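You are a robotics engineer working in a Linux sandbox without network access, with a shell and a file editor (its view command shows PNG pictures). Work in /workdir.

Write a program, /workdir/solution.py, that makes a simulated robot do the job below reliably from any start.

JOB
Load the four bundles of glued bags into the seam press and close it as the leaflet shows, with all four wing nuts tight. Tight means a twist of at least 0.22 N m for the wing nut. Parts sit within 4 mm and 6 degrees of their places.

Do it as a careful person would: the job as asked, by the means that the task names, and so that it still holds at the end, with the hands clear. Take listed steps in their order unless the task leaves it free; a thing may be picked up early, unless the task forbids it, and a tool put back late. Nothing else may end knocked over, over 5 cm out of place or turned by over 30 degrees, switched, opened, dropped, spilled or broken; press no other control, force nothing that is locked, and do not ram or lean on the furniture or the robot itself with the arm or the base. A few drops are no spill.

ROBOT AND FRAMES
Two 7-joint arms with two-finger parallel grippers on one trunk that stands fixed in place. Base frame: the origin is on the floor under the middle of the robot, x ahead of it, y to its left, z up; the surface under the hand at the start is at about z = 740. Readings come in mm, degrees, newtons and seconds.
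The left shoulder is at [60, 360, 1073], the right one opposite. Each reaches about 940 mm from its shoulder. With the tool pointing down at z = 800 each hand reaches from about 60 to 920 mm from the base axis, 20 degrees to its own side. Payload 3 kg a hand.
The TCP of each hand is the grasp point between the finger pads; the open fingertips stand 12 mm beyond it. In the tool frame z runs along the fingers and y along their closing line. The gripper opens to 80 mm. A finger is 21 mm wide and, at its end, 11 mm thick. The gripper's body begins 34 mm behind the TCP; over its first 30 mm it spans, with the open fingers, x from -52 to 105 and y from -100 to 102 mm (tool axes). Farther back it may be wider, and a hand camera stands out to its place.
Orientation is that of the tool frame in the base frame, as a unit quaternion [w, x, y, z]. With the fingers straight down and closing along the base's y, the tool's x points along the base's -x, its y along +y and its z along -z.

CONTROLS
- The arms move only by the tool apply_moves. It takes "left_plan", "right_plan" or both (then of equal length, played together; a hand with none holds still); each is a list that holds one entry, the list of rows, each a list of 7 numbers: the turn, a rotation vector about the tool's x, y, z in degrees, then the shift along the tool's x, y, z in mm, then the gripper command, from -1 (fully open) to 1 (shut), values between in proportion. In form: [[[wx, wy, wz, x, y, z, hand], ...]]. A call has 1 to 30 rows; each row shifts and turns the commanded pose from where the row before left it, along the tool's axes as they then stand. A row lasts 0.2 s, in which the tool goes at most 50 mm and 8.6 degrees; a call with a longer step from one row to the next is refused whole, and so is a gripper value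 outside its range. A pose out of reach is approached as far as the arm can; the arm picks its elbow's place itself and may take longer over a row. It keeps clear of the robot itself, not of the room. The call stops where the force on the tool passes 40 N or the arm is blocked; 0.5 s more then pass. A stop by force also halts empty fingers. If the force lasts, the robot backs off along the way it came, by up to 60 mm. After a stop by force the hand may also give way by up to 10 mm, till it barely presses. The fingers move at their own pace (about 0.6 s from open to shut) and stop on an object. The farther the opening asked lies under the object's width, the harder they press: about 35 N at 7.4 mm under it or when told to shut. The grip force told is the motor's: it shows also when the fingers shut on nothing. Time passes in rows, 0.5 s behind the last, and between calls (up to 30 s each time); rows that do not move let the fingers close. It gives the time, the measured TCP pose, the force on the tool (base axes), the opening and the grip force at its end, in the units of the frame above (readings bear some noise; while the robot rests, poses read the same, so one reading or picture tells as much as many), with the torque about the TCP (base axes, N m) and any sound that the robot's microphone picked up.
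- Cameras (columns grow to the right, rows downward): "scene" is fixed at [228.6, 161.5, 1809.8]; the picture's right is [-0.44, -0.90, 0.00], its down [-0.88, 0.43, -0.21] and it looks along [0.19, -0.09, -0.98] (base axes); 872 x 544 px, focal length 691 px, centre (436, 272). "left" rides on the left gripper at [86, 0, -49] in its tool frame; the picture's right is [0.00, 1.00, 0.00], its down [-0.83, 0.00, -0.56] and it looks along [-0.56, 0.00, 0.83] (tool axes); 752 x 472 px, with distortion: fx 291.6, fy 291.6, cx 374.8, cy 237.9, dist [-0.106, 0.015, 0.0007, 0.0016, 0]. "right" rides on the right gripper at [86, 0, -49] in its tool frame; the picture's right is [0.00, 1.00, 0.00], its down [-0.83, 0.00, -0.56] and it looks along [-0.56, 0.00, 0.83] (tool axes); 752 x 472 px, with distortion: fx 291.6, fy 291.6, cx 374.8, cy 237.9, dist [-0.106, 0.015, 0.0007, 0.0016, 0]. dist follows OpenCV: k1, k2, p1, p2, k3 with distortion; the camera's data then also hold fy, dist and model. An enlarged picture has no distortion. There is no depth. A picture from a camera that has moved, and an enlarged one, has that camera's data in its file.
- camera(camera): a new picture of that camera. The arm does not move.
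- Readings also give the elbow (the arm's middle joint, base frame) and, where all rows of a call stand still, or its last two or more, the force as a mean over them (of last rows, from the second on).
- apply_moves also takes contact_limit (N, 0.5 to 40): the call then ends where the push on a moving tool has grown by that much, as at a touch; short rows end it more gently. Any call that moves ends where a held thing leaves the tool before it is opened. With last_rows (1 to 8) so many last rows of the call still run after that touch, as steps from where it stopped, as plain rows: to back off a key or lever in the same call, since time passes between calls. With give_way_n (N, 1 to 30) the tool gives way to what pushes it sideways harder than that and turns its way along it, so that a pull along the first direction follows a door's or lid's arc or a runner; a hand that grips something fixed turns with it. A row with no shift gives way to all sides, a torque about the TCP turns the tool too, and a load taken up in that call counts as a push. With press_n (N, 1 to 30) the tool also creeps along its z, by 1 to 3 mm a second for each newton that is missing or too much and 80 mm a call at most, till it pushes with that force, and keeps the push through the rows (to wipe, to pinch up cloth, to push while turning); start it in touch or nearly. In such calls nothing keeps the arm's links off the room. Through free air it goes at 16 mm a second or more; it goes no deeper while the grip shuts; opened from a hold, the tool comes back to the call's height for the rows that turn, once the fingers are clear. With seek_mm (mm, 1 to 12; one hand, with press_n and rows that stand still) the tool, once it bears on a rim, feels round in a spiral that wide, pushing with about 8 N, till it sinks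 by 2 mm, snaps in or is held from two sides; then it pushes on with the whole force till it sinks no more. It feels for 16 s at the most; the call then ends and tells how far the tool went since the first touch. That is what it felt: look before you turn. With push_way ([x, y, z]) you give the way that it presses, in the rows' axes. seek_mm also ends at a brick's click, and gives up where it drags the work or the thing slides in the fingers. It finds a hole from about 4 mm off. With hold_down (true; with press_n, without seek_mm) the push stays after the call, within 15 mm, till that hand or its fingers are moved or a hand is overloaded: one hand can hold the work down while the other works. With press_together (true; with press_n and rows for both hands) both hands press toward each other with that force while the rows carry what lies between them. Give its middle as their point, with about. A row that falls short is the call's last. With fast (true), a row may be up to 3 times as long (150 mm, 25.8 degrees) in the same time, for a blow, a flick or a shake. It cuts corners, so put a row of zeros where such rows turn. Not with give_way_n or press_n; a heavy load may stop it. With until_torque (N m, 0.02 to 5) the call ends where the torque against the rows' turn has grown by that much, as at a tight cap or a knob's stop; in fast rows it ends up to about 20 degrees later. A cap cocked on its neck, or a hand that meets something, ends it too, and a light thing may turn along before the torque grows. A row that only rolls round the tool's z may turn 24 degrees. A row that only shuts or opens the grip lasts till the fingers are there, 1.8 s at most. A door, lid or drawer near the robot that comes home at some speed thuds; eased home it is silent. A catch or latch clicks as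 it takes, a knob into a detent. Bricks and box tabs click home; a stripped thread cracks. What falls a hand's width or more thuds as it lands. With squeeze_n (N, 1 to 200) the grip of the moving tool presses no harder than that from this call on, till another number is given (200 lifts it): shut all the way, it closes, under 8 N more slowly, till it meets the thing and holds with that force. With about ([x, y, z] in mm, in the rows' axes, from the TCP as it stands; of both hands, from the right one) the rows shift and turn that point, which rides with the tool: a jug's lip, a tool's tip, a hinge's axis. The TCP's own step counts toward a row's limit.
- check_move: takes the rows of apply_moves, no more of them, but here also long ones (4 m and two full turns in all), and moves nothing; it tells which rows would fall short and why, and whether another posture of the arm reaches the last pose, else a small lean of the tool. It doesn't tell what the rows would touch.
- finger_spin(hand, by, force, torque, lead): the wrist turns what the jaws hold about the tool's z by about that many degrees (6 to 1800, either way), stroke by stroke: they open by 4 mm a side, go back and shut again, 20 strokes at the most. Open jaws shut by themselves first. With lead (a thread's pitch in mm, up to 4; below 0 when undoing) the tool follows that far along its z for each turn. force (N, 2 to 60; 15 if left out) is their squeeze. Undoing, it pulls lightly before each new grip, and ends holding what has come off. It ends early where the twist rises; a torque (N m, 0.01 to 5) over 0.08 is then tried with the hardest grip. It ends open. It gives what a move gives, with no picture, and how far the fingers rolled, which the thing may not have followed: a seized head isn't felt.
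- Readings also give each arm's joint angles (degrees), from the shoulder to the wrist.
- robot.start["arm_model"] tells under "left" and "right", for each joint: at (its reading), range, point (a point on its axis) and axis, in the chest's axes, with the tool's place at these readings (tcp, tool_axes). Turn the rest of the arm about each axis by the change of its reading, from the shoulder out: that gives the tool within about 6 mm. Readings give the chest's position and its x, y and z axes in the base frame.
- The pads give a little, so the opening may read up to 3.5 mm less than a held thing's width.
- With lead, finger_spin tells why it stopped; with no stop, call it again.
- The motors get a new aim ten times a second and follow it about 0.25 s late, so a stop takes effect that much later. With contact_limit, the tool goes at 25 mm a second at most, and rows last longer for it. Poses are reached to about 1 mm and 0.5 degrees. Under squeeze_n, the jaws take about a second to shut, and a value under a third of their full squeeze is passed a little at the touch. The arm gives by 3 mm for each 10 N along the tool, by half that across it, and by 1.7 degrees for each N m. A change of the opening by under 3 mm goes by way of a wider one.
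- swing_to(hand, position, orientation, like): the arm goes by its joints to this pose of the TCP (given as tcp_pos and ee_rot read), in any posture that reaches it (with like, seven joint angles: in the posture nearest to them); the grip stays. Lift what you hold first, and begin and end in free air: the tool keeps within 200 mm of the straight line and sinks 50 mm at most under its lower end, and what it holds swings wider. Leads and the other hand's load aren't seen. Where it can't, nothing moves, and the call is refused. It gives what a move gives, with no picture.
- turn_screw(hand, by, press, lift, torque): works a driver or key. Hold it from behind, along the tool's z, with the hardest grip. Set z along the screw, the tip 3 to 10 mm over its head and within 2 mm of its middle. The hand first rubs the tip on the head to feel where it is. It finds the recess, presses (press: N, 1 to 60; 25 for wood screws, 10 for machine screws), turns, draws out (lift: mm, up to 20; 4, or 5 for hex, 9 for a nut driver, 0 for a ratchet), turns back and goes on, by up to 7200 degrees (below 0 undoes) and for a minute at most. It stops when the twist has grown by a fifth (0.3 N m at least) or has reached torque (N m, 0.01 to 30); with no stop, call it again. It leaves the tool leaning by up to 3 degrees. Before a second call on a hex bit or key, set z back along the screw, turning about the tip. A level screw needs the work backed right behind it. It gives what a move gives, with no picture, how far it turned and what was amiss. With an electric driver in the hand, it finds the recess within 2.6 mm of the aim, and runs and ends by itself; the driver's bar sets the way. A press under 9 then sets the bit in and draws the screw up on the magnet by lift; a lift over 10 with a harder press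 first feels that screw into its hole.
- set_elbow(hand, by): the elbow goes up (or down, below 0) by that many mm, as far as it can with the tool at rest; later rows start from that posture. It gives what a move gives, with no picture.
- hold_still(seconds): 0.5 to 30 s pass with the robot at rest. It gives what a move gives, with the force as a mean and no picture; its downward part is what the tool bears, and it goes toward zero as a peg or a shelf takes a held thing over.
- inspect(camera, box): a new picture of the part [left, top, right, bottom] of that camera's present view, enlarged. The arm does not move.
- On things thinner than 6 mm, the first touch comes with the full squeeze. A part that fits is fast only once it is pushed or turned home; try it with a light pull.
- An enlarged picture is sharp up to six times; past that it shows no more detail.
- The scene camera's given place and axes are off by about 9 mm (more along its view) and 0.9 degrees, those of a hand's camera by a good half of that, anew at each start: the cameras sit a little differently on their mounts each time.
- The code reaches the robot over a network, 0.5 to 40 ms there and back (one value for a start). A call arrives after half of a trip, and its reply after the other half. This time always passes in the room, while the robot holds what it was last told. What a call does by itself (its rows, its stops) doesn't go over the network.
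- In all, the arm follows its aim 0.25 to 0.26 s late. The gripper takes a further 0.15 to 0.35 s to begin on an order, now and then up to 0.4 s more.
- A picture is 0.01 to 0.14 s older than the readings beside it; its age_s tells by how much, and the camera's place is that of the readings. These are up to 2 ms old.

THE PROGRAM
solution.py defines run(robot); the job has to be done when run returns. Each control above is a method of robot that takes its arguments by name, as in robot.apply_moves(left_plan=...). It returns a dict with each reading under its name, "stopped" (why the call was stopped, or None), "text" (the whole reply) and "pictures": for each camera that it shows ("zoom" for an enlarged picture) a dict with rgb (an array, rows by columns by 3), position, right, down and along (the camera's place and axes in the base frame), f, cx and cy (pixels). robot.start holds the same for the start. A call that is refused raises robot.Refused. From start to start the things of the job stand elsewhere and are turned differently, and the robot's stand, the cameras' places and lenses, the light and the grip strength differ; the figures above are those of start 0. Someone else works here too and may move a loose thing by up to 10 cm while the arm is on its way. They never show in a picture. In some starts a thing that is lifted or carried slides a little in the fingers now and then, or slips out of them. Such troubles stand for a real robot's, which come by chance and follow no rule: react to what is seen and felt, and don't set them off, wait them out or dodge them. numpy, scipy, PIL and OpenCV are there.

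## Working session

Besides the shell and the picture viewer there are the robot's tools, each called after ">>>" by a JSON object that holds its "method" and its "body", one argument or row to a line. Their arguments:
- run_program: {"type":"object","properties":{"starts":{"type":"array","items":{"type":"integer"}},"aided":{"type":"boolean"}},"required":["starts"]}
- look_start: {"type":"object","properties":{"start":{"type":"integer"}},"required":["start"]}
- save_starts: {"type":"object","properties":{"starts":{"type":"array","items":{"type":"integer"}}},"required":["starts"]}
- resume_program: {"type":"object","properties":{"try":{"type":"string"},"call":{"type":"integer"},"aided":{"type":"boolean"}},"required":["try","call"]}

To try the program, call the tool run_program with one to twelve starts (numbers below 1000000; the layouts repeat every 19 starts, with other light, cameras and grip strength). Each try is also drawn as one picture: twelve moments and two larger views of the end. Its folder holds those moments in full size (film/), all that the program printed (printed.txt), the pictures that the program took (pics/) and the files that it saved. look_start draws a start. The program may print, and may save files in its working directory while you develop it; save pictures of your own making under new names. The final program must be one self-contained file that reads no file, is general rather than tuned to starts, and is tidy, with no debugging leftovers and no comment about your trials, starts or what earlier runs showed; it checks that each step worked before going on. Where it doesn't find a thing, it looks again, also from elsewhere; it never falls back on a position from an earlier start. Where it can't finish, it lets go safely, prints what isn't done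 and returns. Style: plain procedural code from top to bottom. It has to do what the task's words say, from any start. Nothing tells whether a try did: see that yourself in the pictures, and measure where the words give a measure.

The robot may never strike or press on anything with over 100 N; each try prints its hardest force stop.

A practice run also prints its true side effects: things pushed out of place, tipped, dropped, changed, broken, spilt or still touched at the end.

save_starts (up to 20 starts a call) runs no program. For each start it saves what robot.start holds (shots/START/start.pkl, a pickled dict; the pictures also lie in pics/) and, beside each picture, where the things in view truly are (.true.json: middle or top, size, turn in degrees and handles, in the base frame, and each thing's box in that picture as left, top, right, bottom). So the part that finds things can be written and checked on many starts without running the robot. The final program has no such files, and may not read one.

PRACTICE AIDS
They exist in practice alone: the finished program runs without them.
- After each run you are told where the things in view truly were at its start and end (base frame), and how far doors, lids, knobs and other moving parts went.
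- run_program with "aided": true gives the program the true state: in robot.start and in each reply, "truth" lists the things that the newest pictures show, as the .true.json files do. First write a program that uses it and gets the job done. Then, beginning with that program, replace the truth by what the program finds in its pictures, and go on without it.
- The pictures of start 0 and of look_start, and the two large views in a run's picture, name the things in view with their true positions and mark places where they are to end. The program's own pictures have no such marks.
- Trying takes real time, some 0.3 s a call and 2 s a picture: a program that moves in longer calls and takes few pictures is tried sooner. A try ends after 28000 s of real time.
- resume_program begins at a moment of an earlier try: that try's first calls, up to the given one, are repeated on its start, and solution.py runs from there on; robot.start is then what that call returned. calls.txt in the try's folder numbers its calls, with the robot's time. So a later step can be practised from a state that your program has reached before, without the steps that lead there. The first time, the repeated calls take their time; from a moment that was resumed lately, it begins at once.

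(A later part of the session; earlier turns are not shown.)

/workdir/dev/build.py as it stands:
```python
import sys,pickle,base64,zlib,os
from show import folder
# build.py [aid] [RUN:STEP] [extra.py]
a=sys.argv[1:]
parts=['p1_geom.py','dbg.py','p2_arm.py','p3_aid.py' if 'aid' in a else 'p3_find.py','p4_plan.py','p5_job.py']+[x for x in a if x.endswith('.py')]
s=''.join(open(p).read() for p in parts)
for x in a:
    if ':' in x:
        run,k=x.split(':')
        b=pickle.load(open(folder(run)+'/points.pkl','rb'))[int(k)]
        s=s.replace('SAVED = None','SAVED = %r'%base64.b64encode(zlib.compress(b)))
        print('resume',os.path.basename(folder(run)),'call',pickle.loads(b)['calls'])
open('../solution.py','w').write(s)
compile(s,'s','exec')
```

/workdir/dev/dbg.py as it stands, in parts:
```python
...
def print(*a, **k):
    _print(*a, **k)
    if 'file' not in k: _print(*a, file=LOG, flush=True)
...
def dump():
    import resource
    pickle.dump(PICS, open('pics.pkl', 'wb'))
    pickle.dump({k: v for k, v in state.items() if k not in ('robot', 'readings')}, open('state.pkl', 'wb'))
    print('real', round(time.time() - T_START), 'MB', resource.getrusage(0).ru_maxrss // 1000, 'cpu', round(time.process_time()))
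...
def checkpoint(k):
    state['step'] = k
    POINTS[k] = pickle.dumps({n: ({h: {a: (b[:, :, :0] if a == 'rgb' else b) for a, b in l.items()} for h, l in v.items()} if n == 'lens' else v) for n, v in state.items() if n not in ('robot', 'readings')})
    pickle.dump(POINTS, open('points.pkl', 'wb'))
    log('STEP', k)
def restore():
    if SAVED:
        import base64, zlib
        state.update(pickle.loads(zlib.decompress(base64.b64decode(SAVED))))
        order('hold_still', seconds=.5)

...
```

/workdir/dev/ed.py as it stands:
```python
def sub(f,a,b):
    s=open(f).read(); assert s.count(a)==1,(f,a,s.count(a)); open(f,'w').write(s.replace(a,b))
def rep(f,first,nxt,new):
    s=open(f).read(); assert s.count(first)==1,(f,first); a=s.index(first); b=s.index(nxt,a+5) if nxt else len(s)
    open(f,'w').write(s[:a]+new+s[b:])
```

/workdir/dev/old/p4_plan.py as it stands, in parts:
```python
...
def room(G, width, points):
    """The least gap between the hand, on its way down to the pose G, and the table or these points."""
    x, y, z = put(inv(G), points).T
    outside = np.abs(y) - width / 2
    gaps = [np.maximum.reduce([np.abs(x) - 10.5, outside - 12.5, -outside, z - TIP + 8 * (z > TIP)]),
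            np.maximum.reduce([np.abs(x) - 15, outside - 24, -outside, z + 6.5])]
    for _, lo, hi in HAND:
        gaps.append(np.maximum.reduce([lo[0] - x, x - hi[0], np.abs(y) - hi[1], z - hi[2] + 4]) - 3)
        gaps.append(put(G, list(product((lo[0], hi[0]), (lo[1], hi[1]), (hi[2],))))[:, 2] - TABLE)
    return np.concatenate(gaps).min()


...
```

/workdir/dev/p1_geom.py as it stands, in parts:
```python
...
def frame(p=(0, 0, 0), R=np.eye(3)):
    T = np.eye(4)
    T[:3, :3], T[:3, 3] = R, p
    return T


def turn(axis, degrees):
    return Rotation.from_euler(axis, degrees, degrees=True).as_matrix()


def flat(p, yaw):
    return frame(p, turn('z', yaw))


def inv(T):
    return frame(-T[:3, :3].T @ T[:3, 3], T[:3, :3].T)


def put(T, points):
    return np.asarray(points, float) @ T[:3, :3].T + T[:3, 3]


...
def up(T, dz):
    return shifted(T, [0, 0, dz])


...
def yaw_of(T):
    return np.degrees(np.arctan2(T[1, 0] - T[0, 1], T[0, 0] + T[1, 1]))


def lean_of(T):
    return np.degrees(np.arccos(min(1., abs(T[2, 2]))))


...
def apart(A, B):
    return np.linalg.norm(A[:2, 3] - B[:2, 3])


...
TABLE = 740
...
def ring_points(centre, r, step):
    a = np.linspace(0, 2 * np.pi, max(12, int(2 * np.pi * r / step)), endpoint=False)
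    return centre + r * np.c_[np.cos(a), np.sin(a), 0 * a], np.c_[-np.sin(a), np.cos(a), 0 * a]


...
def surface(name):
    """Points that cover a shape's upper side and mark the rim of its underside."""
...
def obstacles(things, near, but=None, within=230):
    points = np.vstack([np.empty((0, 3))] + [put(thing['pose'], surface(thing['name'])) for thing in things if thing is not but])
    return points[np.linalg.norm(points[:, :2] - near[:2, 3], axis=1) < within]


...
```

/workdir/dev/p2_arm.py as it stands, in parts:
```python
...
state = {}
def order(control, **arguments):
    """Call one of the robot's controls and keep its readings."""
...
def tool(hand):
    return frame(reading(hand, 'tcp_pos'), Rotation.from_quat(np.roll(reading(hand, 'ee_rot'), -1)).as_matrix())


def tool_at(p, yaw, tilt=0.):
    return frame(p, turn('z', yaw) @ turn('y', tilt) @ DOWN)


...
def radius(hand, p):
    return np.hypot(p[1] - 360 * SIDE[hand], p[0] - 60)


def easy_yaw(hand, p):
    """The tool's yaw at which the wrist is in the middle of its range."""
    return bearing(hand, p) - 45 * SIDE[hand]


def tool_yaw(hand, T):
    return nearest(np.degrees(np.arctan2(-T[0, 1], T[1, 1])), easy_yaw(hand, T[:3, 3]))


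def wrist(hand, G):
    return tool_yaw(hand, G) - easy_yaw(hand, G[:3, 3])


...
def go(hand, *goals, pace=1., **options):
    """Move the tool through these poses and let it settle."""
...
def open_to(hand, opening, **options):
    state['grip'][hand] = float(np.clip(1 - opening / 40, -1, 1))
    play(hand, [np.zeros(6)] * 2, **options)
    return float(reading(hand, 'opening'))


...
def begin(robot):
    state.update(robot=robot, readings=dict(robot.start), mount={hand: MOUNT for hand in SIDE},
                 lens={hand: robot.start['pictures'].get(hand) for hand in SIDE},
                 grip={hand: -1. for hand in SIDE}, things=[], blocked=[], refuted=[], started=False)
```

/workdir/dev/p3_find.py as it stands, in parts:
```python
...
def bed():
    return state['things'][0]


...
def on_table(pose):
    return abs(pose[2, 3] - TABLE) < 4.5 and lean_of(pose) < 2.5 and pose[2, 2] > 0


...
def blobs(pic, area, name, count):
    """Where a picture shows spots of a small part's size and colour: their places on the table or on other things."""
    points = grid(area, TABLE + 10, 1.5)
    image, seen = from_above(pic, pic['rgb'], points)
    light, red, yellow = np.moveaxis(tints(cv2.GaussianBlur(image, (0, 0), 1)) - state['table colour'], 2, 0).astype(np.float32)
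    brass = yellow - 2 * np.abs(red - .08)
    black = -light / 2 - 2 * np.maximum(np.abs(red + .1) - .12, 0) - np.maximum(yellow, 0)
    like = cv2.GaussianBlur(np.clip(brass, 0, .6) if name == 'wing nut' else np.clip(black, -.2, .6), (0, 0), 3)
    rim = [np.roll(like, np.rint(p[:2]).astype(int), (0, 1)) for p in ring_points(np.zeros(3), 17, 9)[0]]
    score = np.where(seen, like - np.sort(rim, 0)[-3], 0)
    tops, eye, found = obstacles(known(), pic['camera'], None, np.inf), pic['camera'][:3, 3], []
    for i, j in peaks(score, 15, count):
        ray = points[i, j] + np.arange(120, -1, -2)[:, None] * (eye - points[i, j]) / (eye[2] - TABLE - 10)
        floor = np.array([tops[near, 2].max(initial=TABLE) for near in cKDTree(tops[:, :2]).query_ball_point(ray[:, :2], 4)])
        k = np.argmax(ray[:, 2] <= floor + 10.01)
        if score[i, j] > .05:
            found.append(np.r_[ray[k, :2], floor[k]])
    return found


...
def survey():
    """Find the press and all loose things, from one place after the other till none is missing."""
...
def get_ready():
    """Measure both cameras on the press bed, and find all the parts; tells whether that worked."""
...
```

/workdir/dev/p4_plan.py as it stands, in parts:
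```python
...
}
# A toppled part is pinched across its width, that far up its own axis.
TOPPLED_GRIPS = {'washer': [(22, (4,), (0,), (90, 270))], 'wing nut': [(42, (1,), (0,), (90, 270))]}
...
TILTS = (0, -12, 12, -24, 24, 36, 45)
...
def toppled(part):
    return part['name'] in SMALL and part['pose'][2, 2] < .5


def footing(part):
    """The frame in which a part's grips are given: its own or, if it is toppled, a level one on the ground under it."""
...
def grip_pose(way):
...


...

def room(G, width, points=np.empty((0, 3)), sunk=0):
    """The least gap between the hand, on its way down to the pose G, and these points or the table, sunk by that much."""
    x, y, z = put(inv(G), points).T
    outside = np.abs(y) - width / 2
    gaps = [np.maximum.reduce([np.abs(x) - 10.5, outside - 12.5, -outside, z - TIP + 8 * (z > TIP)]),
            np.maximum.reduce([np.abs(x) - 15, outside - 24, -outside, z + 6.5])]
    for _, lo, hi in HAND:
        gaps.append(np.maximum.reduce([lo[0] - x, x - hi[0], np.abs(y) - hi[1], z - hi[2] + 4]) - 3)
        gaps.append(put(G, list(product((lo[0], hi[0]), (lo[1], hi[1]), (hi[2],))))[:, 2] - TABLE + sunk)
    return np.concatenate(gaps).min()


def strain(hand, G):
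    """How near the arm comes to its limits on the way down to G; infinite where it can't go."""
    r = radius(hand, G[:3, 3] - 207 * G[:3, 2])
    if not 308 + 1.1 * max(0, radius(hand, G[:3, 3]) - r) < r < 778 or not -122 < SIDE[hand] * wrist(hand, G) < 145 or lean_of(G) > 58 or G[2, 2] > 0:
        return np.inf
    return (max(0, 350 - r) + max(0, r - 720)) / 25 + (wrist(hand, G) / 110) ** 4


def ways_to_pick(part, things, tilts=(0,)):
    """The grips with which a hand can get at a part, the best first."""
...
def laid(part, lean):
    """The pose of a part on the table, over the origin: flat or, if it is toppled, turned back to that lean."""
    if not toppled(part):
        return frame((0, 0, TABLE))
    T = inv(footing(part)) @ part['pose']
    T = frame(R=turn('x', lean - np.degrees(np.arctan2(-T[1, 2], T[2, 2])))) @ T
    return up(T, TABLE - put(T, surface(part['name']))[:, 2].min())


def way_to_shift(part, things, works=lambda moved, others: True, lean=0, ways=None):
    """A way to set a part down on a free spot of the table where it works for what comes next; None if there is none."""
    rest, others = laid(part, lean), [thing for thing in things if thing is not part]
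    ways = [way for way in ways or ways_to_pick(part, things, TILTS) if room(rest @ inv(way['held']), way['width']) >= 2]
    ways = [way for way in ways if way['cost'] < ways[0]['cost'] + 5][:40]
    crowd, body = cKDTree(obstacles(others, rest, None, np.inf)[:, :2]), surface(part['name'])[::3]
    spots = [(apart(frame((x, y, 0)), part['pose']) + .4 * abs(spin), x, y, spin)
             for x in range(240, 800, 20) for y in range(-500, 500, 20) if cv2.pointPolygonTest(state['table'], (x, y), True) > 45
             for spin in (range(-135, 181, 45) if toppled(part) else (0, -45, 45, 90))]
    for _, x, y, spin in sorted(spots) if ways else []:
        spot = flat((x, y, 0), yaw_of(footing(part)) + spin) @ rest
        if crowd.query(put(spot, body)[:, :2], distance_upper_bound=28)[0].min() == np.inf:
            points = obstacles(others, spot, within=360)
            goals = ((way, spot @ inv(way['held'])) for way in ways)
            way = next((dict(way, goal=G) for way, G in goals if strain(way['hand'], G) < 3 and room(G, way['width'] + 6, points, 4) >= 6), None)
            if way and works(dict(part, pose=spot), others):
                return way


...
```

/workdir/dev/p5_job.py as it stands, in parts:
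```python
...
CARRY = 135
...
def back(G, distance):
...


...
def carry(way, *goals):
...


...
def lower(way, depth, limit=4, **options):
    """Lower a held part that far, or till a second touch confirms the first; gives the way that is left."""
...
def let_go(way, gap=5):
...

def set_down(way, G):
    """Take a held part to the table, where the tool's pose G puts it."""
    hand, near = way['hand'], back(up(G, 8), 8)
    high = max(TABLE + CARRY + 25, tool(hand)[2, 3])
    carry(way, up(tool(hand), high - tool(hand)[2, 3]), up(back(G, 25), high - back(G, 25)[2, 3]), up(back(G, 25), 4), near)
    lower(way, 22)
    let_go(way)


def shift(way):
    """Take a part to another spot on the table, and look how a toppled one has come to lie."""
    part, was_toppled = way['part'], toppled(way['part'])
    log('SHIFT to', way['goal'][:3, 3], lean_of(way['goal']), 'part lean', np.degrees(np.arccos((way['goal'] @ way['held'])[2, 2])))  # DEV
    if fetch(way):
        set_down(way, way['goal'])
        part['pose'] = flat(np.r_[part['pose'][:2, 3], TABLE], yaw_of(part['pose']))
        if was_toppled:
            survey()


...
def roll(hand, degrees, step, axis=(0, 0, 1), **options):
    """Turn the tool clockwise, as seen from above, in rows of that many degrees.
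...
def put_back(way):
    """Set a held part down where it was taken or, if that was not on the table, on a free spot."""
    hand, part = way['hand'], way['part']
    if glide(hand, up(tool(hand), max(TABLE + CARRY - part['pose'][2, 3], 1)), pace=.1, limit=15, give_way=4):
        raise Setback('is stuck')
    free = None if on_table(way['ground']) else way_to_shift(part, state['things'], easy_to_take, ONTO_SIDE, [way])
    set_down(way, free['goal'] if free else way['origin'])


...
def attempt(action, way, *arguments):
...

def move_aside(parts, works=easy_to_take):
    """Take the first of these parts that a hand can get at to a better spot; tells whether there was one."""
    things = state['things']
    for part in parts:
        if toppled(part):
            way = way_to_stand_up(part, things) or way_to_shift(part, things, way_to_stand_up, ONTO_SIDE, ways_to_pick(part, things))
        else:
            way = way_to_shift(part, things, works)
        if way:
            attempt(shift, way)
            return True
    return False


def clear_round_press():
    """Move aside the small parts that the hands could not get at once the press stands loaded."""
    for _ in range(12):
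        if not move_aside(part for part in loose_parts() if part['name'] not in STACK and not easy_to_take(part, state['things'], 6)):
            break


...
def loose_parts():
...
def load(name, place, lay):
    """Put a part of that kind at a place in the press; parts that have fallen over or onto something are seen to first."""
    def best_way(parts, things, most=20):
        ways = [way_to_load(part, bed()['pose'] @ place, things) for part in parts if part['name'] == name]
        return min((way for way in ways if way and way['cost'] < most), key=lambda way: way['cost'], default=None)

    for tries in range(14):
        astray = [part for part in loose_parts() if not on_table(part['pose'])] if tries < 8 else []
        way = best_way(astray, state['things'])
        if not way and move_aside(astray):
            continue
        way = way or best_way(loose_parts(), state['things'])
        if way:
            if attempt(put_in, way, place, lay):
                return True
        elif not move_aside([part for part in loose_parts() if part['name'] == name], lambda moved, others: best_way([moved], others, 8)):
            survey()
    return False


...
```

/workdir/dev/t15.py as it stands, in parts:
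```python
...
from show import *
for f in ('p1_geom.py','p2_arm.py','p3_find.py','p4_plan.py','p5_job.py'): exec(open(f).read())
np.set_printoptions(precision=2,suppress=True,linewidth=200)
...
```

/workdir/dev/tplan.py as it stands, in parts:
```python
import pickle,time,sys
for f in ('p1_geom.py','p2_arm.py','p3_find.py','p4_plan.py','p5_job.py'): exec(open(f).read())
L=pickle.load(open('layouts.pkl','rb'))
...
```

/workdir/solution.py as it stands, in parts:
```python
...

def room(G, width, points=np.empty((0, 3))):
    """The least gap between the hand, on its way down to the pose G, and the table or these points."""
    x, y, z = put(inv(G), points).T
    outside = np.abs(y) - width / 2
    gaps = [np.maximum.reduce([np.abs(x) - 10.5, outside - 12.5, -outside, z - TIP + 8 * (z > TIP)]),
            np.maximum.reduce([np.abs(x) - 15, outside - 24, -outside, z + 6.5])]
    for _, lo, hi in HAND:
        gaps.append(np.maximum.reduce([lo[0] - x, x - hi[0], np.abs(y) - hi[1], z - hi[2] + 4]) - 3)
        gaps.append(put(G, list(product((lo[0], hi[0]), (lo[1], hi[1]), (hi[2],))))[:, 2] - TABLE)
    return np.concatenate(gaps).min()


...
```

View /workdir/pics/a.png

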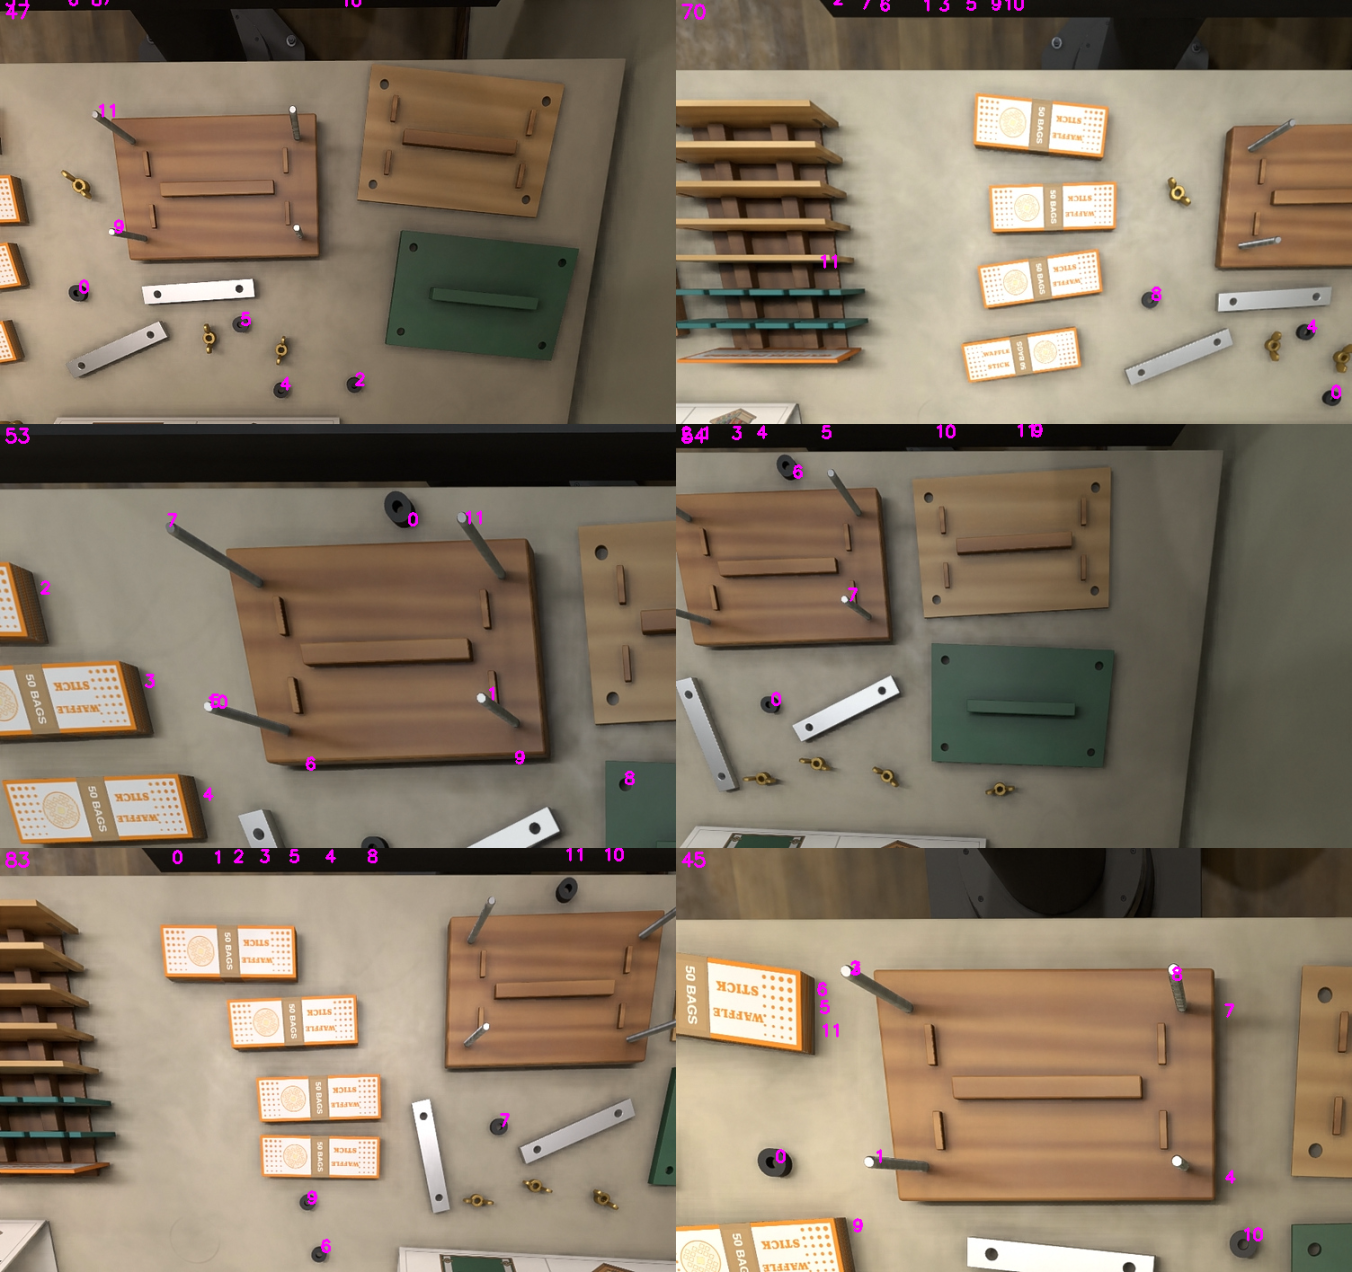

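```bash
cd /workdir/dev; export OMP_NUM_THREADS=1; python - <<'E'
from ed import *
f='p3_find.py'
sub(f,'''    rim = [np.roll(like, np.rint(p[:2]).astype(int), (0, 1)) for p in ring_points(np.zeros(3), 17, 9)[0]]
    score = np.where(seen, like - np.sort(rim, 0)[-3], 0)
''','''    padded = np.pad(like, 17, 'edge')
    rim = [padded[i:i + len(like), j:j + len(like.T)] for i, j, _ in np.rint(ring_points(np.full(3, 17), 17, 9)[0]).astype(int)]
    score = np.where(seen, like - np.sort(rim, 0)[-3], 0)
''')
E
python t15.py | head -8
```

```text
034_start43 53 ['x'] [4.93 0.12 0.16]
034_start43 54 [0, 'x'] [4.93 0.12 0.16]
034_start43 83 [1, 'x', 0, 2] [4.84 0.14 0.15]
washer 0/12 0123/12 012/12 012/12 0/12 0123/12 0123/12 012/12 0/12 0/12 x/12 0x/12 0/12 012x/12 123/12 01/12 012/12 012/12 0/12 01/12 012/12 012/12 0/12 0/12 013/12 01/12 01/12
wing nut 0/6 0123/8 01/4 01/12 0/7 0/5 012/8 01/2 12/11 01/5 0/2 0123/8 0123/7 012/5 012/10 01/12 0123/9 0/12 01/12 01/11 123/9 01/5 0124/12 123/10
```

```bash
cd /workdir/dev; export OMP_NUM_THREADS=1; python - <<'E'
from ed import *
f='p3_find.py'
sub(f,'''    score = np.where(seen, like - np.sort(rim, 0)[-3], 0)
''','''    bump = like - cv2.GaussianBlur(like, (0, 0), 8)
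    score = np.where(seen & (bump == cv2.dilate(bump, np.ones((7, 7)))), like - np.sort(rim, 0)[-4], 0)
''')
E
python t15.py | head -8; cat > x11.py <<'E'

def tell(tag, part):
    T = part['pose']
    print('>>', tag, part['name'], 'lost' if part['lost'] else '', T[:3, 3].round(), 'lean', round(np.degrees(np.arccos(T[2, 2]))), 'roll', round(np.degrees(np.arcsin(T[2, 0]))), 'call', state['calls'], flush=True)

def run(robot):
    global MAX_SETBACKS
    MAX_SETBACKS = 30
    begin(robot)
    restore()
    try:
        if not state['things']:
            get_ready()
            checkpoint(0)
        rng = np.random.default_rng(int(bed()['pose'][0, 3]) + 1)
        for n, name in enumerate(('wing nut', 'washer', 'wing nut', 'wing nut', 'washer', 'wing nut')):
            ways = [w for p in loose_parts() if p['name'] == name and on_table(p['pose']) for w in ways_to_pick(p, state['things'], (0, -24)) if w['cost'] < 5 and (name == 'wing nut') == (lean_of(w['rel']) < 1) and w['width'] > 20]
            if not ways or state['calls'] > 600: continue
            way = max(ways, key=lambda w: min(apart(w['part']['pose'], bed()['pose']), 250) * (w['part']['pose'][0, 3] < 620) - abs(wrist(w['hand'], grip_pose(w)))); hand = way['hand']; part = way['part']
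            if not attempt(fetch, way): continue
            G = tool_at(tool(hand)[:3, 3], tool_yaw(hand, tool(hand)), 56)
            for dz in range(22, 120, 3):
                G[2, 3] = TABLE + dz
                if room(G, 60, obstacles(state['things'], G, part, 400)) > 3: break
            go(hand, up(G, 120), G, pace=.6)
            open_to(hand, 70); order('hold_still', seconds=2)
            go(hand, back(tool(hand), 40))
            part['lost'] = True
            survey()
            tell(f'dropped {dz}', part)
            checkpoint(n + 1)
            for k in range(4):
                if not part['lost'] and not on_table(part['pose']):
                    t = time.process_time()
                    ok = move_aside([part])
                    tell(f'moved {ok} {time.process_time() - t:.0f}', part)
                    if not ok: break
    finally:
        dump()
E
python build.py x11.py
```

```text
/037_start9 45 [2, 'x', 1] [4.93 0.13 0.21]
washer 0/12 0123/12 012/12 013/12 0/12 0123/12 0123/12 012/12 0/12 0/12 0/12 01/12 0/12 0123/12 123/12 01/12 012/12 012/12 0/12 01/12 012/12 12x/12 0/12 0/12 012/12 01/12 01/12
wing nut 0/10 0123/11 01/4 02/12 0/9 0/6 012/10 01/2 12/12 01/7 0/3 0123/9 0123/7 012/9 012/12 01/12 0123/10 1/12 01/12 01/12 123/11 01/6 0124/12 123/11
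```

>>> {"method": "run_program", "body": {
  "starts": [9,13]
}}

```text
start 9: the program ran to its end; ended at 281 s after 239 calls; force stops 0; side effects: none; picture: runs/038_start9/film.png
truly, at the start (base frame, mm): press bed middle [383.0, 12.0, 794.0], turned 83.0 degrees; glued sleeve bundle middle [307.0, -375.0, 749.0], turned -69.0 degrees; glued sleeve bundle middle [410.0, -285.0, 749.0], turned -90.0 degrees; thin middle board middle [360.0, 327.0, 748.0], turned -97.0 degrees; glued sleeve bundle middle [521.0, -317.0, 749.0], turned -92.0 degrees; glued sleeve bundle middle [635.0, -343.0, 749.0], turned 105.0 degrees; green top board middle [638.0, 348.0, 756.0], turned 175.0 degrees; clamp bar middle [515.0, -57.0, 746.0], turned 0.0 degrees; clamp bar middle [581.0, -6.0, 746.0], turned 10.0 degrees; thick washer middle [610.0, -215.0, 744.0], turned -39.0 degrees; thick washer middle [501.0, 206.0, 744.0], turned 166.0 degrees; thick washer middle [309.0, -243.0, 744.0], turned 145.0 degrees; thick washer middle [487.0, -198.0, 744.0], turned 130.0 degrees; wing nut middle [600.0, 136.0, 751.0], turned 145.0 degrees; wing nut middle [654.0, 7.0, 751.0], turned -17.0 degrees; wing nut middle [575.0, -169.0, 751.0], turned -165.0 degrees
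truly, at the end (base frame, mm): press bed middle [383.0, 12.0, 794.0], turned 83.0 degrees; glued sleeve bundle middle [307.0, -375.0, 749.0], turned -69.0 degrees; glued sleeve bundle middle [410.0, -285.0, 749.0], turned -90.0 degrees; thin middle board middle [360.0, 327.0, 748.0], turned -97.0 degrees; glued sleeve bundle middle [521.0, -317.0, 749.0], turned -92.0 degrees; glued sleeve bundle middle [635.0, -343.0, 749.0], turned 105.0 degrees; green top board middle [638.0, 348.0, 756.0], turned 175.0 degrees; clamp bar middle [515.0, -57.0, 746.0], turned 0.0 degrees; clamp bar middle [581.0, -6.0, 746.0], turned 10.0 degrees; thick washer middle [633.0, -184.0, 744.0], turned -88.0 degrees; thick washer middle [501.0, 206.0, 744.0], turned 166.0 degrees; thick washer middle [451.0, -187.0, 744.0], turned -127.0 degrees; thick washer middle [487.0, -198.0, 744.0], turned 130.0 degrees; wing nut middle [523.0, 79.0, 747.0], turned -119.0 degrees; wing nut middle [654.0, 7.0, 751.0], turned -17.0 degrees; wing nut middle [549.0, -57.0, 748.0], turned -180.0 degrees
>> dropped 40 wing nut  [550. -68. 749.] lean 91 roll -19 call 123
>> moved False 0 wing nut  [550. -68. 749.] lean 91 roll -19 call 123
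>> dropped 43 washer  [ 633. -184.  740.] lean 0 roll 0 call 157
>> dropped 109 wing nut  [532.  74. 754.] lean 119 roll 1 call 198
>> moved False 0 wing nut  [532.  74. 754.] lean 119 roll 1 call 198
>> dropped 40 washer  [ 451. -187.  740.] lean 0 roll 0 call 239
real 313 MB 239 cpu 53

start 13: the program ran to its end; ended at 986 s after 727 calls; force stops 1, the hardest at 51 N; side effects: none; picture: runs/038_start13/film.png
truly, at the start (base frame, mm): press bed middle [356.0, -50.0, 794.0], turned -90.0 degrees; glued sleeve bundle middle [321.0, -297.0, 749.0], turned -91.0 degrees; glued sleeve bundle middle [429.0, -283.0, 749.0], turned -94.0 degrees; thin middle board middle [357.0, 309.0, 748.0], turned -88.0 degrees; glued sleeve bundle middle [507.0, -266.0, 749.0], turned 90.0 degrees; glued sleeve bundle middle [706.0, -327.0, 749.0], turned 148.0 degrees; green top board middle [546.0, 354.0, 756.0], turned -85.0 degrees; clamp bar middle [477.0, 15.0, 746.0], turned -6.0 degrees; clamp bar middle [548.0, 44.0, 746.0], turned 12.0 degrees; thick washer middle [326.0, 127.0, 744.0], turned 74.0 degrees; thick washer middle [495.0, 177.0, 744.0], turned -67.0 degrees; thick washer middle [536.0, -85.0, 744.0], turned -176.0 degrees; thick washer middle [562.0, -301.0, 744.0], turned 93.0 degrees; wing nut middle [648.0, 74.0, 751.0], turned -119.0 degrees; wing nut middle [414.0, 138.0, 751.0], turned 66.0 degrees; wing nut middle [552.0, -148.0, 751.0], turned -61.0 degrees
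truly, at the end (base frame, mm): press bed middle [356.0, -50.0, 794.0], turned -90.0 degrees; glued sleeve bundle middle [321.0, -297.0, 749.0], turned -91.0 degrees; glued sleeve bundle middle [429.0, -283.0, 749.0], turned -94.0 degrees; thin middle board middle [357.0, 309.0, 748.0], turned -88.0 degrees; glued sleeve bundle middle [507.0, -266.0, 749.0], turned 90.0 degrees; glued sleeve bundle middle [706.0, -327.0, 749.0], turned 148.0 degrees; green top board middle [546.0, 354.0, 756.0], turned -85.0 degrees; clamp bar middle [477.0, 15.0, 746.0], turned -6.0 degrees; clamp bar middle [548.0, 44.0, 746.0], turned 12.0 degrees; thick washer middle [326.0, 127.0, 744.0], turned 74.0 degrees; thick washer middle [490.0, 178.0, 744.0], turned -21.0 degrees; thick washer middle [536.0, -85.0, 744.0], turned -176.0 degrees; thick washer middle [562.0, -301.0, 744.0], turned 93.0 degrees; wing nut middle [683.0, 328.0, 748.0], turned -20.0 degrees; wing nut middle [414.0, 138.0, 751.0], turned 66.0 degrees; wing nut middle [746.0, 260.0, 751.0], turned 97.0 degrees
>> dropped 118 wing nut  [521. -27. 751.] lean 120 roll 0 call 124
>> moved False 0 wing nut  [521. -27. 751.] lean 120 roll 0 call 124
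>> dropped 31 washer  [504. 169. 739.] lean 0 roll 0 call 160
>> dropped 118 wing nut  [ 619. -118.  748.] lean 91 roll 18 call 203
The wing nut met something on its way; looking again.
>> moved True 18 wing nut  [ 613. -111.  748.] lean 91 roll -18 call 258
The wing nut slipped out of the fingers; looking again.
>> moved True 10 wing nut  [749. 257. 740.] lean 0 roll 0 call 297
>> dropped 118 wing nut  [643.  69. 748.] lean 89 roll 17 call 339
>> moved True 12 wing nut  [603.  48. 748.] lean 89 roll 17 call 383
>> moved True 41 wing nut  [698. 359. 740.] lean 0 roll 0 call 479
>> dropped 46 washer  [491. 177. 739.] lean 0 roll 0 call 512
>> dropped 79 wing nut  [687. 321. 752.] lean 120 roll 0 call 553
>> moved True 12 wing nut  [694. 300. 747.] lean 91 roll -19 call 598
>> moved True 10 wing nut  [688. 314. 748.] lean 91 roll -19 call 641
>> moved True 12 wing nut  [689. 335. 748.] lean 91 roll -19 call 683
>> moved True 12 wing nut  [689. 335. 748.] lean 91 roll -19 call 727
real 1005 MB 239 cpu 206
```

```bash
cd /workdir/runs; grep -E ">>|SHIFT|ground|opening|looking|blocked|refused|left [0-9-]|FETCH|\* " 038_start13/log.txt | grep -v "touch'" | sed -n '8,200p' | cut -c1-190
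```

```text
[124 130s] FETCH washer left [497.34 175.48 737.94] rel [ 0.    0.   17.23] 0.97 24.0 open 31.04 cost 3.02
[135 152s]   opening 21.1 [ 0.2   0.2   0.1  -0.02 -0.02 -0.02]
>> dropped 31 washer  [504. 169. 739.] lean 0 roll 0 call 160
[160 187s] FETCH wing nut right [ 552.94 -148.68  740.03] rel [ 0.  0. 21.] -39.51 0.0 open 52 cost 0.02
[171 209s]   opening 40.6 [ 0.3   0.3   0.4   0.01  0.   -0.02]
[174 219s]     * apply_moves ['heard: thud']
>> dropped 118 wing nut  [ 619. -118.  748.] lean 91 roll 18 call 203
[203 250s] SHIFT to [742.52 250.6  760.08] 56.91 part lean 34.0
[203 250s] FETCH wing nut left [ 618.74 -117.95  748.1 ] rel [ 0.  0. 13.] -18.93 0.0 open 49.75 cost 1.09
[214 274s]   ground -0.88 [-0.4  -0.3   0.6   0.03  0.    0.02]
[215 276s]   opening 39.1 [-0.1  -0.8   0.    0.   -0.01  0.02]
[218 291s]     * apply_moves ['stopped in row 30 (left hand): the force on the tool passed its limit at 51 N (the readings are from after the stop); the commanded pose is now the measured on
The wing nut met something on its way; looking again.
[224 312s]   left 19.2
>> moved True 18 wing nut  [ 613. -111.  748.] lean 91 roll -18 call 258
[258 342s] SHIFT to [742.57 250.61 760.08] 57.1 part lean 34.0
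[258 342s] FETCH wing nut left [ 612.82 -110.93  748.5 ] rel [ 0.  0. 13.] -19.31 0.0 open 51.47 cost 0.04
[269 366s]   ground -0.84 [-1.3   0.1   1.   -0.02 -0.04 -0.02]
[270 368s]   opening 39.1 [0.   0.1  0.6  0.02 0.01 0.02]
The wing nut slipped out of the fingers; looking again.
>> moved True 10 wing nut  [749. 257. 740.] lean 0 roll 0 call 297
[297 406s] FETCH wing nut left [635.61  82.88 740.02] rel [ 0.  0. 21.] 53.87 0.0 open 52 cost 0.06
[308 427s]   opening 40.6 [ 0.5   0.3  -0.7   0.02 -0.02 -0.02]
[310 433s]     * apply_moves ['left hand out of reach, approached as far as the arm can: row 11 (row 11: the arm is stretched; short by 3.0 mm and 2.0 degrees)']
[311 434s]     * apply_moves ['heard: thud']
[313 437s]     * apply_moves ['left hand out of reach, approached as far as the arm can: row 1 (row 1: the arm is stretched; short by 39.0 mm and 0.0 degrees)']
>> dropped 118 wing nut  [643.  69. 748.] lean 89 roll 17 call 339
[339 453s] SHIFT to [618.25  59.02 758.01] 31.09 part lean 82.0
[339 453s] FETCH wing nut left [643.24  69.23 748.49] rel [ 0.    0.   16.23] -80.34 24.0 open 52 cost 3.16
[350 476s]   ground -0.5 [0.1  0.5  0.5  0.04 0.04 0.02]
[351 478s]   opening 39.4 [-0.2  -0.4  -0.4  -0.01  0.    0.  ]
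[355 487s]   left 3.6
>> moved True 12 wing nut  [603.  48. 748.] lean 89 roll 17 call 383
[383 512s] SHIFT to [669.16 345.46 760.04] 55.1 part lean 34.0
[383 512s] FETCH wing nut left [602.9   47.97 747.76] rel [ 0.  0. 13.] -75.54 0.0 open 50.74 cost 0.46
[394 536s]   ground 1.17 [ 0.4  -0.2   0.8   0.   -0.04  0.  ]
[395 538s]   opening 39.3 [-0.3  -1.2  -0.1  -0.04  0.03  0.02]
[398 552s]     * apply_moves ['left hand out of reach, approached as far as the arm can: row 25 (row 25: the arm is stretched; short by 11.0 mm and 0.0 degrees)']
[400 555s]     * apply_moves ['left hand out of reach, approached as far as the arm can: row 8 (row 8: the arm is stretched; short by 1.0 mm and 0.0 degrees)']
[400 555s]   left 4.3
[401 556s]     * apply_moves ['heard: thud']
[403 558s]     * apply_moves ['left hand out of reach, approached as far as the arm can: row 1 (row 1: the arm is stretched; short by 1.0 mm and 0.0 degrees)']
>> moved True 41 wing nut  [698. 359. 740.] lean 0 roll 0 call 479
[479 635s] FETCH washer right [500.55 169.36 738.55] rel [ 0.    0.   17.23] 45.31 24.0 open 32 cost 2.91
[490 656s]   opening 19.7 [-0.7   0.7   0.2   0.   -0.02 -0.02]
>> dropped 46 washer  [491. 177. 739.] lean 0 roll 0 call 512
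[512 687s] FETCH wing nut left [699.56 357.13 738.95] rel [ 0.  0. 21.] -68.99 0.0 open 52 cost 0.15
[523 710s]   opening 40.9 [ 0.    0.4   0.7  -0.02 -0.02  0.01]
>> dropped 79 wing nut  [687. 321. 752.] lean 120 roll 0 call 553
[553 741s] SHIFT to [682.5  287.54 756.67] 37.68 part lean 82.0
[553 741s] FETCH wing nut left [687.46 321.39 751.72] rel [ 0.  0. 13.] -61.0 0.0 open 52 cost 0.09
[564 765s]   ground 0.66 [-0.7   0.5   0.6  -0.01 -0.06  0.03]
[565 766s]   opening 40.7 [-0.7  -0.2   0.7   0.   -0.02  0.01]
[570 785s]   left 5.8
>> moved True 12 wing nut  [694. 300. 747.] lean 91 roll -19 call 598
[598 808s] SHIFT to [680.74 302.18 756.61] 20.86 part lean 82.0
[598 808s] FETCH wing nut left [693.78 299.55 747.2 ] rel [ 0.    0.   14.92] -56.93 12.0 open 48.44 cost 3.41
[609 831s]   ground 0.1 [ 0.4   0.3   0.5  -0.01  0.01 -0.01]
[610 833s]   opening 39.4 [-0.5   0.    0.   -0.01 -0.03  0.03]
[614 842s]   left 4.4
>> moved True 10 wing nut  [688. 314. 748.] lean 91 roll -19 call 641
[641 866s] SHIFT to [680.64 321.91 754.7 ] 8.92 part lean 82.0
[641 866s] FETCH wing nut left [687.85 314.06 747.79] rel [ 0.  0. 13.] -58.03 0.0 open 49.63 cost 0.92
[652 890s]   ground -0.07 [-0.3  -0.2  -0.1  -0.02  0.02  0.03]
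[653 892s]   opening 39.4 [ 0.3  -0.9   0.2  -0.02  0.02  0.  ]
[657 901s]   left 3.7
>> moved True 12 wing nut  [689. 335. 748.] lean 91 roll -19 call 683
[683 925s] SHIFT to [680.65 321.93 754.74] 9.03 part lean 82.0
[683 925s] FETCH wing nut left [689.41 335.35 747.85] rel [ 0.  0. 13.] -60.01 0.0 open 51.12 cost 0.21
[694 949s]   ground -1.12 [ 0.1  -0.8   0.2  -0.01  0.05 -0.02]
[695 951s]   opening 38.8 [ 0.3   0.   -0.6   0.    0.06 -0.01]
[699 960s]   left 3.5
>> moved True 12 wing nut  [689. 335. 748.] lean 91 roll -19 call 727
```

```bash
cd /workdir/runs/038_start13; ls film; sed -n '216,220p' calls.txt; grep -A3 "51 N" log.txt | cut -c150-400; cd ../../dev; python - <<'E'
import pickle,numpy as np
S=pickle.load(open('../runs/038_start13/state.pkl','rb'))
for t in S['things']:
    if t['name']=='leaflet': print(t['pose'].round(2))
print(S['table'].reshape(-1,2).round())
E
```

```text
00_0s.png
01_39s.png
02_77s.png
03_113s.png
04_171s.png
05_244s.png
06_309s.png
07_427s.png
08_593s.png
09_741s.png
10_873s.png
11_986s.png
216 278.4 s apply_moves
217 285.1 s apply_moves
218 291.4 s apply_moves
219 295.7 s apply_moves
220 302.2 s apply_moves
the commanded pose is now the measured one']



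[[ 5.0000e-01 -1.2000e-01 -8.6000e-01  7.1150e+02]
 [ 6.0000e-02  9.9000e-01 -1.0000e-01 -1.5100e+01]
 [ 8.7000e-01 -0.0000e+00  5.0000e-01  7.4179e+02]
 [ 0.0000e+00  0.0000e+00  0.0000e+00  1.0000e+00]]
[[ 889. -205.]
 [ 840.  212.]
 [ 615.  474.]
 [ 611.  473.]
 [ 601.  473.]
 [ 572.  471.]
 [ 518.  467.]
 [ 464.  463.]
 [ 279.  425.]
 [ 276.   73.]
 [ 275.   68.]
 [ 275.   38.]
 [ 275.   29.]
 [ 275.  -21.]
 [ 274. -164.]
 [ 274. -174.]
 [ 289. -375.]
 [ 757. -396.]]
```

View /workdir/runs/038_start13/film.png

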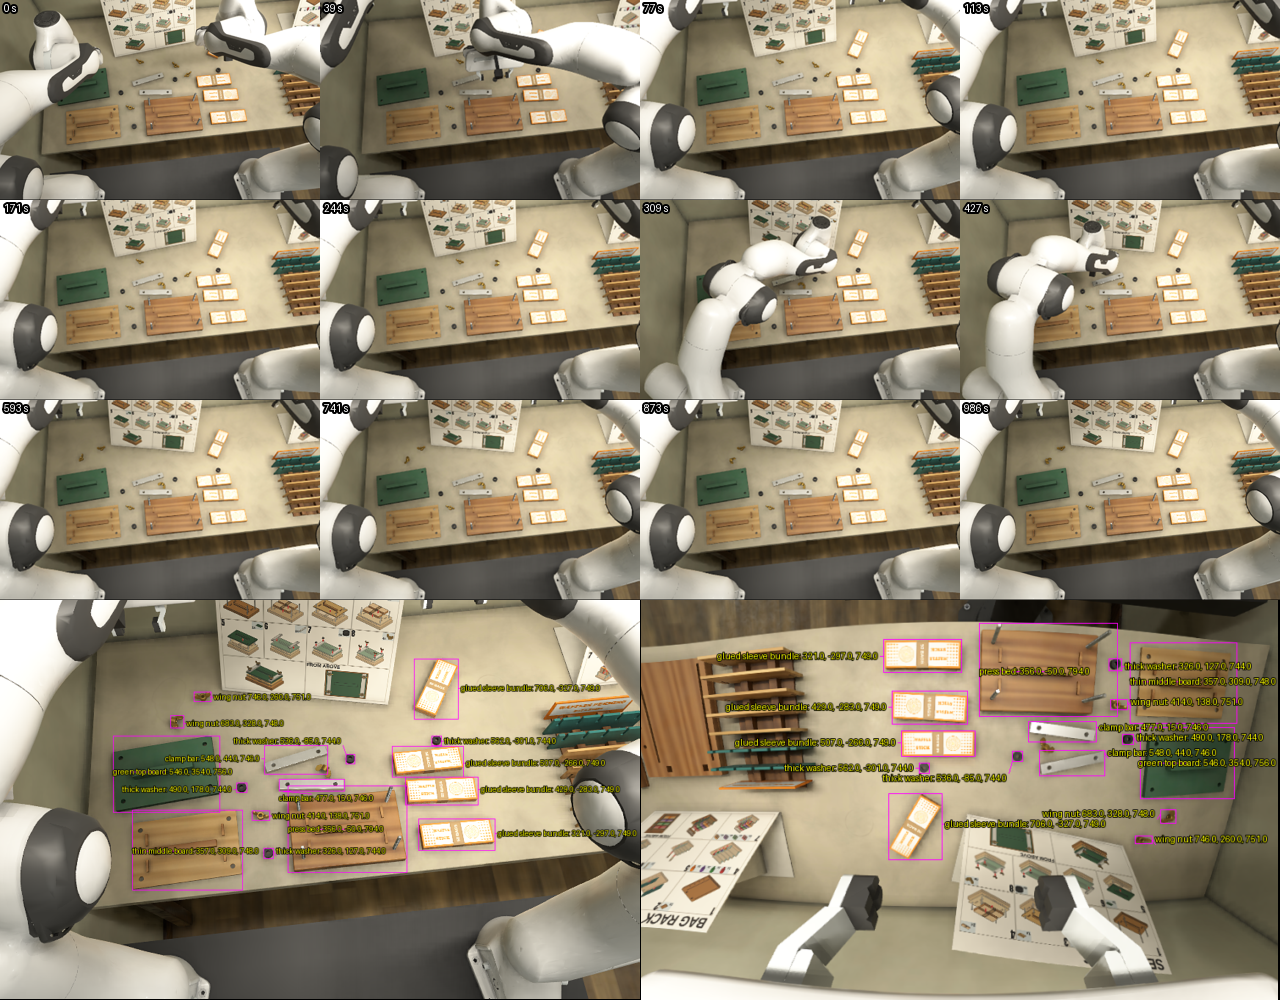

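```bash
cd /workdir/dev; export OMP_NUM_THREADS=1; python - <<'E'
from ed import *
f='p4_plan.py'
rep(f,"# A toppled part is pinched","TILTS =",'''# A toppled part is pinched across its width or, failing that, along its axis, that far up the axis.
TOPPLED_GRIPS = {'washer': [(22, (4,), (0,), (90, 270)), (9.5, (6,), (0,), (0, 180))],
                 'wing nut': [(42, (1,), (0,), (90, 270)), (20.5, (1,), (0,), (0, 180))]}
PINCH = {'washer': 4.5, 'wing nut': 12}
# The leans from which it sinks onto its foot, or onto its side, when it is let go.
ONTO_FOOT, ONTO_SIDE = 34, 84
''')
sub(f,"""    if not 308 + 1.1 * max(0, radius(hand, G[:3, 3]) - r) < r < 778 or""","""    outward = r - radius(hand, G[:3, 3])
    if not 308 + 1.1 * max(0, -outward) < r < 778 - .4 * max(0, outward) \\
            or""")
sub(f,"lean_of(G) > 58","lean_of(G) > 48")
sub(f,"turn('x', lean - np.degrees(np.arctan2(-T[1, 2], T[2, 2])))","turn('x', min(0, lean - np.degrees(np.arctan2(-T[1, 2], T[2, 2]))))")
sub(f,"turned back to that lean","turned back to that lean at most")
s=open(f).read(); i=s.index('def way_to_shift')
open(f,'w').write(s[:i]+'''def way_to_shift(ways, things, works=lambda moved, others: True, lean=180):
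    """One of these ways of picking a part, completed by a free spot that works for what comes next; None if there is none."""
    if not ways:
        return None
    part = ways[0]['part']
    rest, others = laid(part, lean), [thing for thing in things if thing is not part]
    ways = [way for way in ways if room(rest @ inv(way['held']), way['width']) >= 4 and lean_of(rest @ inv(way['held'])) < 48]
    ways = [way for way in ways if way['cost'] < ways[0]['cost'] + 5][:40]
    crowd, body = cKDTree(obstacles(others, rest, None, np.inf)[:, :2]), surface(part['name'])[::3]
    spots = [(apart(frame((x, y, 0)), part['pose']) + .4 * abs(spin), x, y, spin)
             for x in range(240, 700, 20) for y in range(-500, 500, 20) if cv2.pointPolygonTest(state['table'], (x, y), True) > 45
             for spin in (range(-135, 181, 45) if toppled(part) else (0, -45, 45, 90))]
    for _, x, y, spin in sorted(spots) if ways else []:
        spot = flat((x, y, 0), yaw_of(footing(part)) + spin) @ rest
        if crowd.query(put(spot, body)[:, :2], distance_upper_bound=28)[0].min() == np.inf:
            points = obstacles(others, spot, within=330)
            goals = ((way, spot @ inv(way['held'])) for way in ways)
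            way = next((dict(way, goal=G) for way, G in goals if strain(way['hand'], G) < 3 and room(G, way['width'] + 6, points) >= 6), None)
            if way and works(dict(part, pose=spot), others):
                return way


def way_to_stand_up(part, things):
    """A way to put a toppled part back on its foot in one go; None if there is none."""
    return way_to_shift(ways_to_pick(part, things, (-12,)), things, lean=ONTO_FOOT)


def way_to_better(part, things, works):
    """The next move toward getting a part onto its foot at a spot that works; None if there is none."""
    if not toppled(part):
        return way_to_shift(ways_to_pick(part, things, TILTS), things, works)
    ways = ways_to_pick(part, things) or ways_to_pick(part, things, TILTS)
    return (way_to_stand_up(part, things) or way_to_shift(ways, things, way_to_stand_up, ONTO_SIDE)
            or way_to_shift(ways, things, lambda moved, others: any(way['cost'] < 1 for way in ways_to_pick(moved, others))))
''')
sub(f,"def room(G, width, points=np.empty((0, 3)), sunk=0):","def room(G, width, points=np.empty((0, 3))):")
sub(f,"and these points or the table, sunk by that much.","and the table or these points.")
sub(f," - TABLE + sunk)"," - TABLE)")
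sub(f,"way['width']) >= 4 and","way['width']) >= 6 and")
f='p5_job.py'
rep(f,'def move_aside','def clear_round_press','''def move_aside(parts, works=easy_to_take):
    """Take the first of these parts that a hand can get at to a better spot; tells whether there was one."""
    for part in parts:
        way = way_to_better(part, state['things'], works)
        if way:
            attempt(shift, way)
            return True
    return False


''')
sub(f,"way_to_shift(part, state['things'], easy_to_take, ONTO_SIDE, [way])","way_to_shift([way], state['things'], easy_to_take)")
sub(f,"if not on_table(part['pose'])] if tries","if not on_table(footing(part))] if tries")
sub(f,"parts that have fallen over or onto something are seen to first","parts that have fallen onto something are seen to first")
rep(f,'def set_down(way, G):','def shift','''def set_down(way, G):
    """Take a held part to the table, where the tool's pose G puts it; the hand travels upright."""
    hand, high = way['hand'], max(TABLE + CARRY + 25, tool(way['hand'])[2, 3])
    ends = [up(T, high - T[2, 3]) for T in (tool(hand), back(G, 25))]
    upright = [tool_at(T[:3, 3], tool_yaw(hand, T)) for T in ends]
    carry(way, ends[0], *upright, ends[1], up(back(G, 25), 4), back(up(G, 8), 8))
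    lower(way, 22)
    let_go(way)


''')
E
cat > x11.py <<'E'

def tell(tag, part):
    T = part['pose']
    print('>>', tag, part['name'], 'lost' if part['lost'] else '', T[:3, 3].round(), 'lean', round(np.degrees(np.arccos(T[2, 2]))), 'roll', round(np.degrees(np.arcsin(T[2, 0]))), 'call', state['calls'], flush=True)

def run(robot):
    global MAX_SETBACKS
    MAX_SETBACKS = 30
    begin(robot)
    restore()
    try:
        if not state['things']:
            get_ready()
            checkpoint(0)
        rng = np.random.default_rng(int(bed()['pose'][0, 3]) + 1)
        for n, name in enumerate(('wing nut', 'washer', 'wing nut', 'washer', 'wing nut', 'wing nut')):
            tilt = 0 if name == 'wing nut' else -30
            ways = [w for p in loose_parts() if p['name'] == name and on_table(p['pose']) for w in ways_to_pick(p, state['things'], (tilt,)) if w['cost'] < 6 and w['width'] > 20]
            if not ways or state['calls'] > 600: continue
            way = max(ways, key=lambda w: min(apart(w['part']['pose'], bed()['pose']), 250) * (w['part']['pose'][0, 3] < 620) - abs(wrist(w['hand'], grip_pose(w)))); hand = way['hand']; part = way['part']
            best = None
            for x in range(300, 620, 20):
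                for y in range(-340, 400, 20):
                    for yaw in (-30, 0, 30, -60, 60):
                        G = tool_at((x, y, TABLE + (24 if name == 'wing nut' else 21)), easy_yaw(hand, (x, y)) + yaw, 47.9)
                        if strain(hand, G) < 1.5:
                            pts = obstacles(state['things'], G, part, 300)
                            d = np.linalg.norm(pts[:, :2] - (x, y), axis=1).min()
                            if (not best or d > best[0]) and room(G, 60, pts) > 3: best = d, G
            if not best: print('no spot'); continue
            if not attempt(fetch, way): continue
            G = best[1] @ frame(R=turn('y', 5))
            go(hand, tool_at(G[:3, 3] + [0, 0, 140], tool_yaw(hand, G)), up(G, 140), G, pace=.6)
            open_to(hand, 60); order('hold_still', seconds=2)
            go(hand, back(tool(hand), 40))
            part['lost'] = True
            survey()
            tell(f'dropped {best[0]:.0f}', part)
            checkpoint(n + 1)
            for k in range(4):
                if not part['lost'] and not on_table(part['pose']):
                    t = time.process_time()
                    ok = move_aside([part])
                    tell(f'moved {ok} {time.process_time() - t:.0f}', part)
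                    if not ok: break
    finally:
        dump()
E
python build.py x11.py; python tplan.py 2 4 8 13
```

```text
2 5.3 [clamp bar [452, 39] -> [500, -100] l c3.2 g6.6 t12] [washer [216, 158] -> [520, 160] r c3.6 g7 t12] [washer [317, -127] -> [480, -40] l c4.2 g7 t24] [washer [377, -116] -> [520, -160] l c3.6 g6.2 t12]
4 4.5 [clamp bar [522, 85] -> [520, 160] l c4.5 g9.5 t12] [clamp bar [568, -10] -> [580, -20] l c0 g10 t0] [washer [267, -28] -> [320, -220] l c3 g9.6 t24] [wing nut [503, -77] -> [540, -120] l c3.1 g10 t24] [wing nut [540, -120] -> [540, -120] r c5.1 g10 t24] wing nut:l7
8 4.1 [clamp bar [513, -10] -> [580, 0] l c9.8 g3.5 t0] [clamp bar [278, -67] -> [620, -180] r c9.8 g3.5 t0] [washer [276, 98] -> [540, 120] r c3.6 g7.9 t24]
13 2.2 [clamp bar [477, 15] -> [620, -60] r c8.3 g5.7 t24] [washer [326, 127] -> [320, 140] l c0 g10 t0]
```

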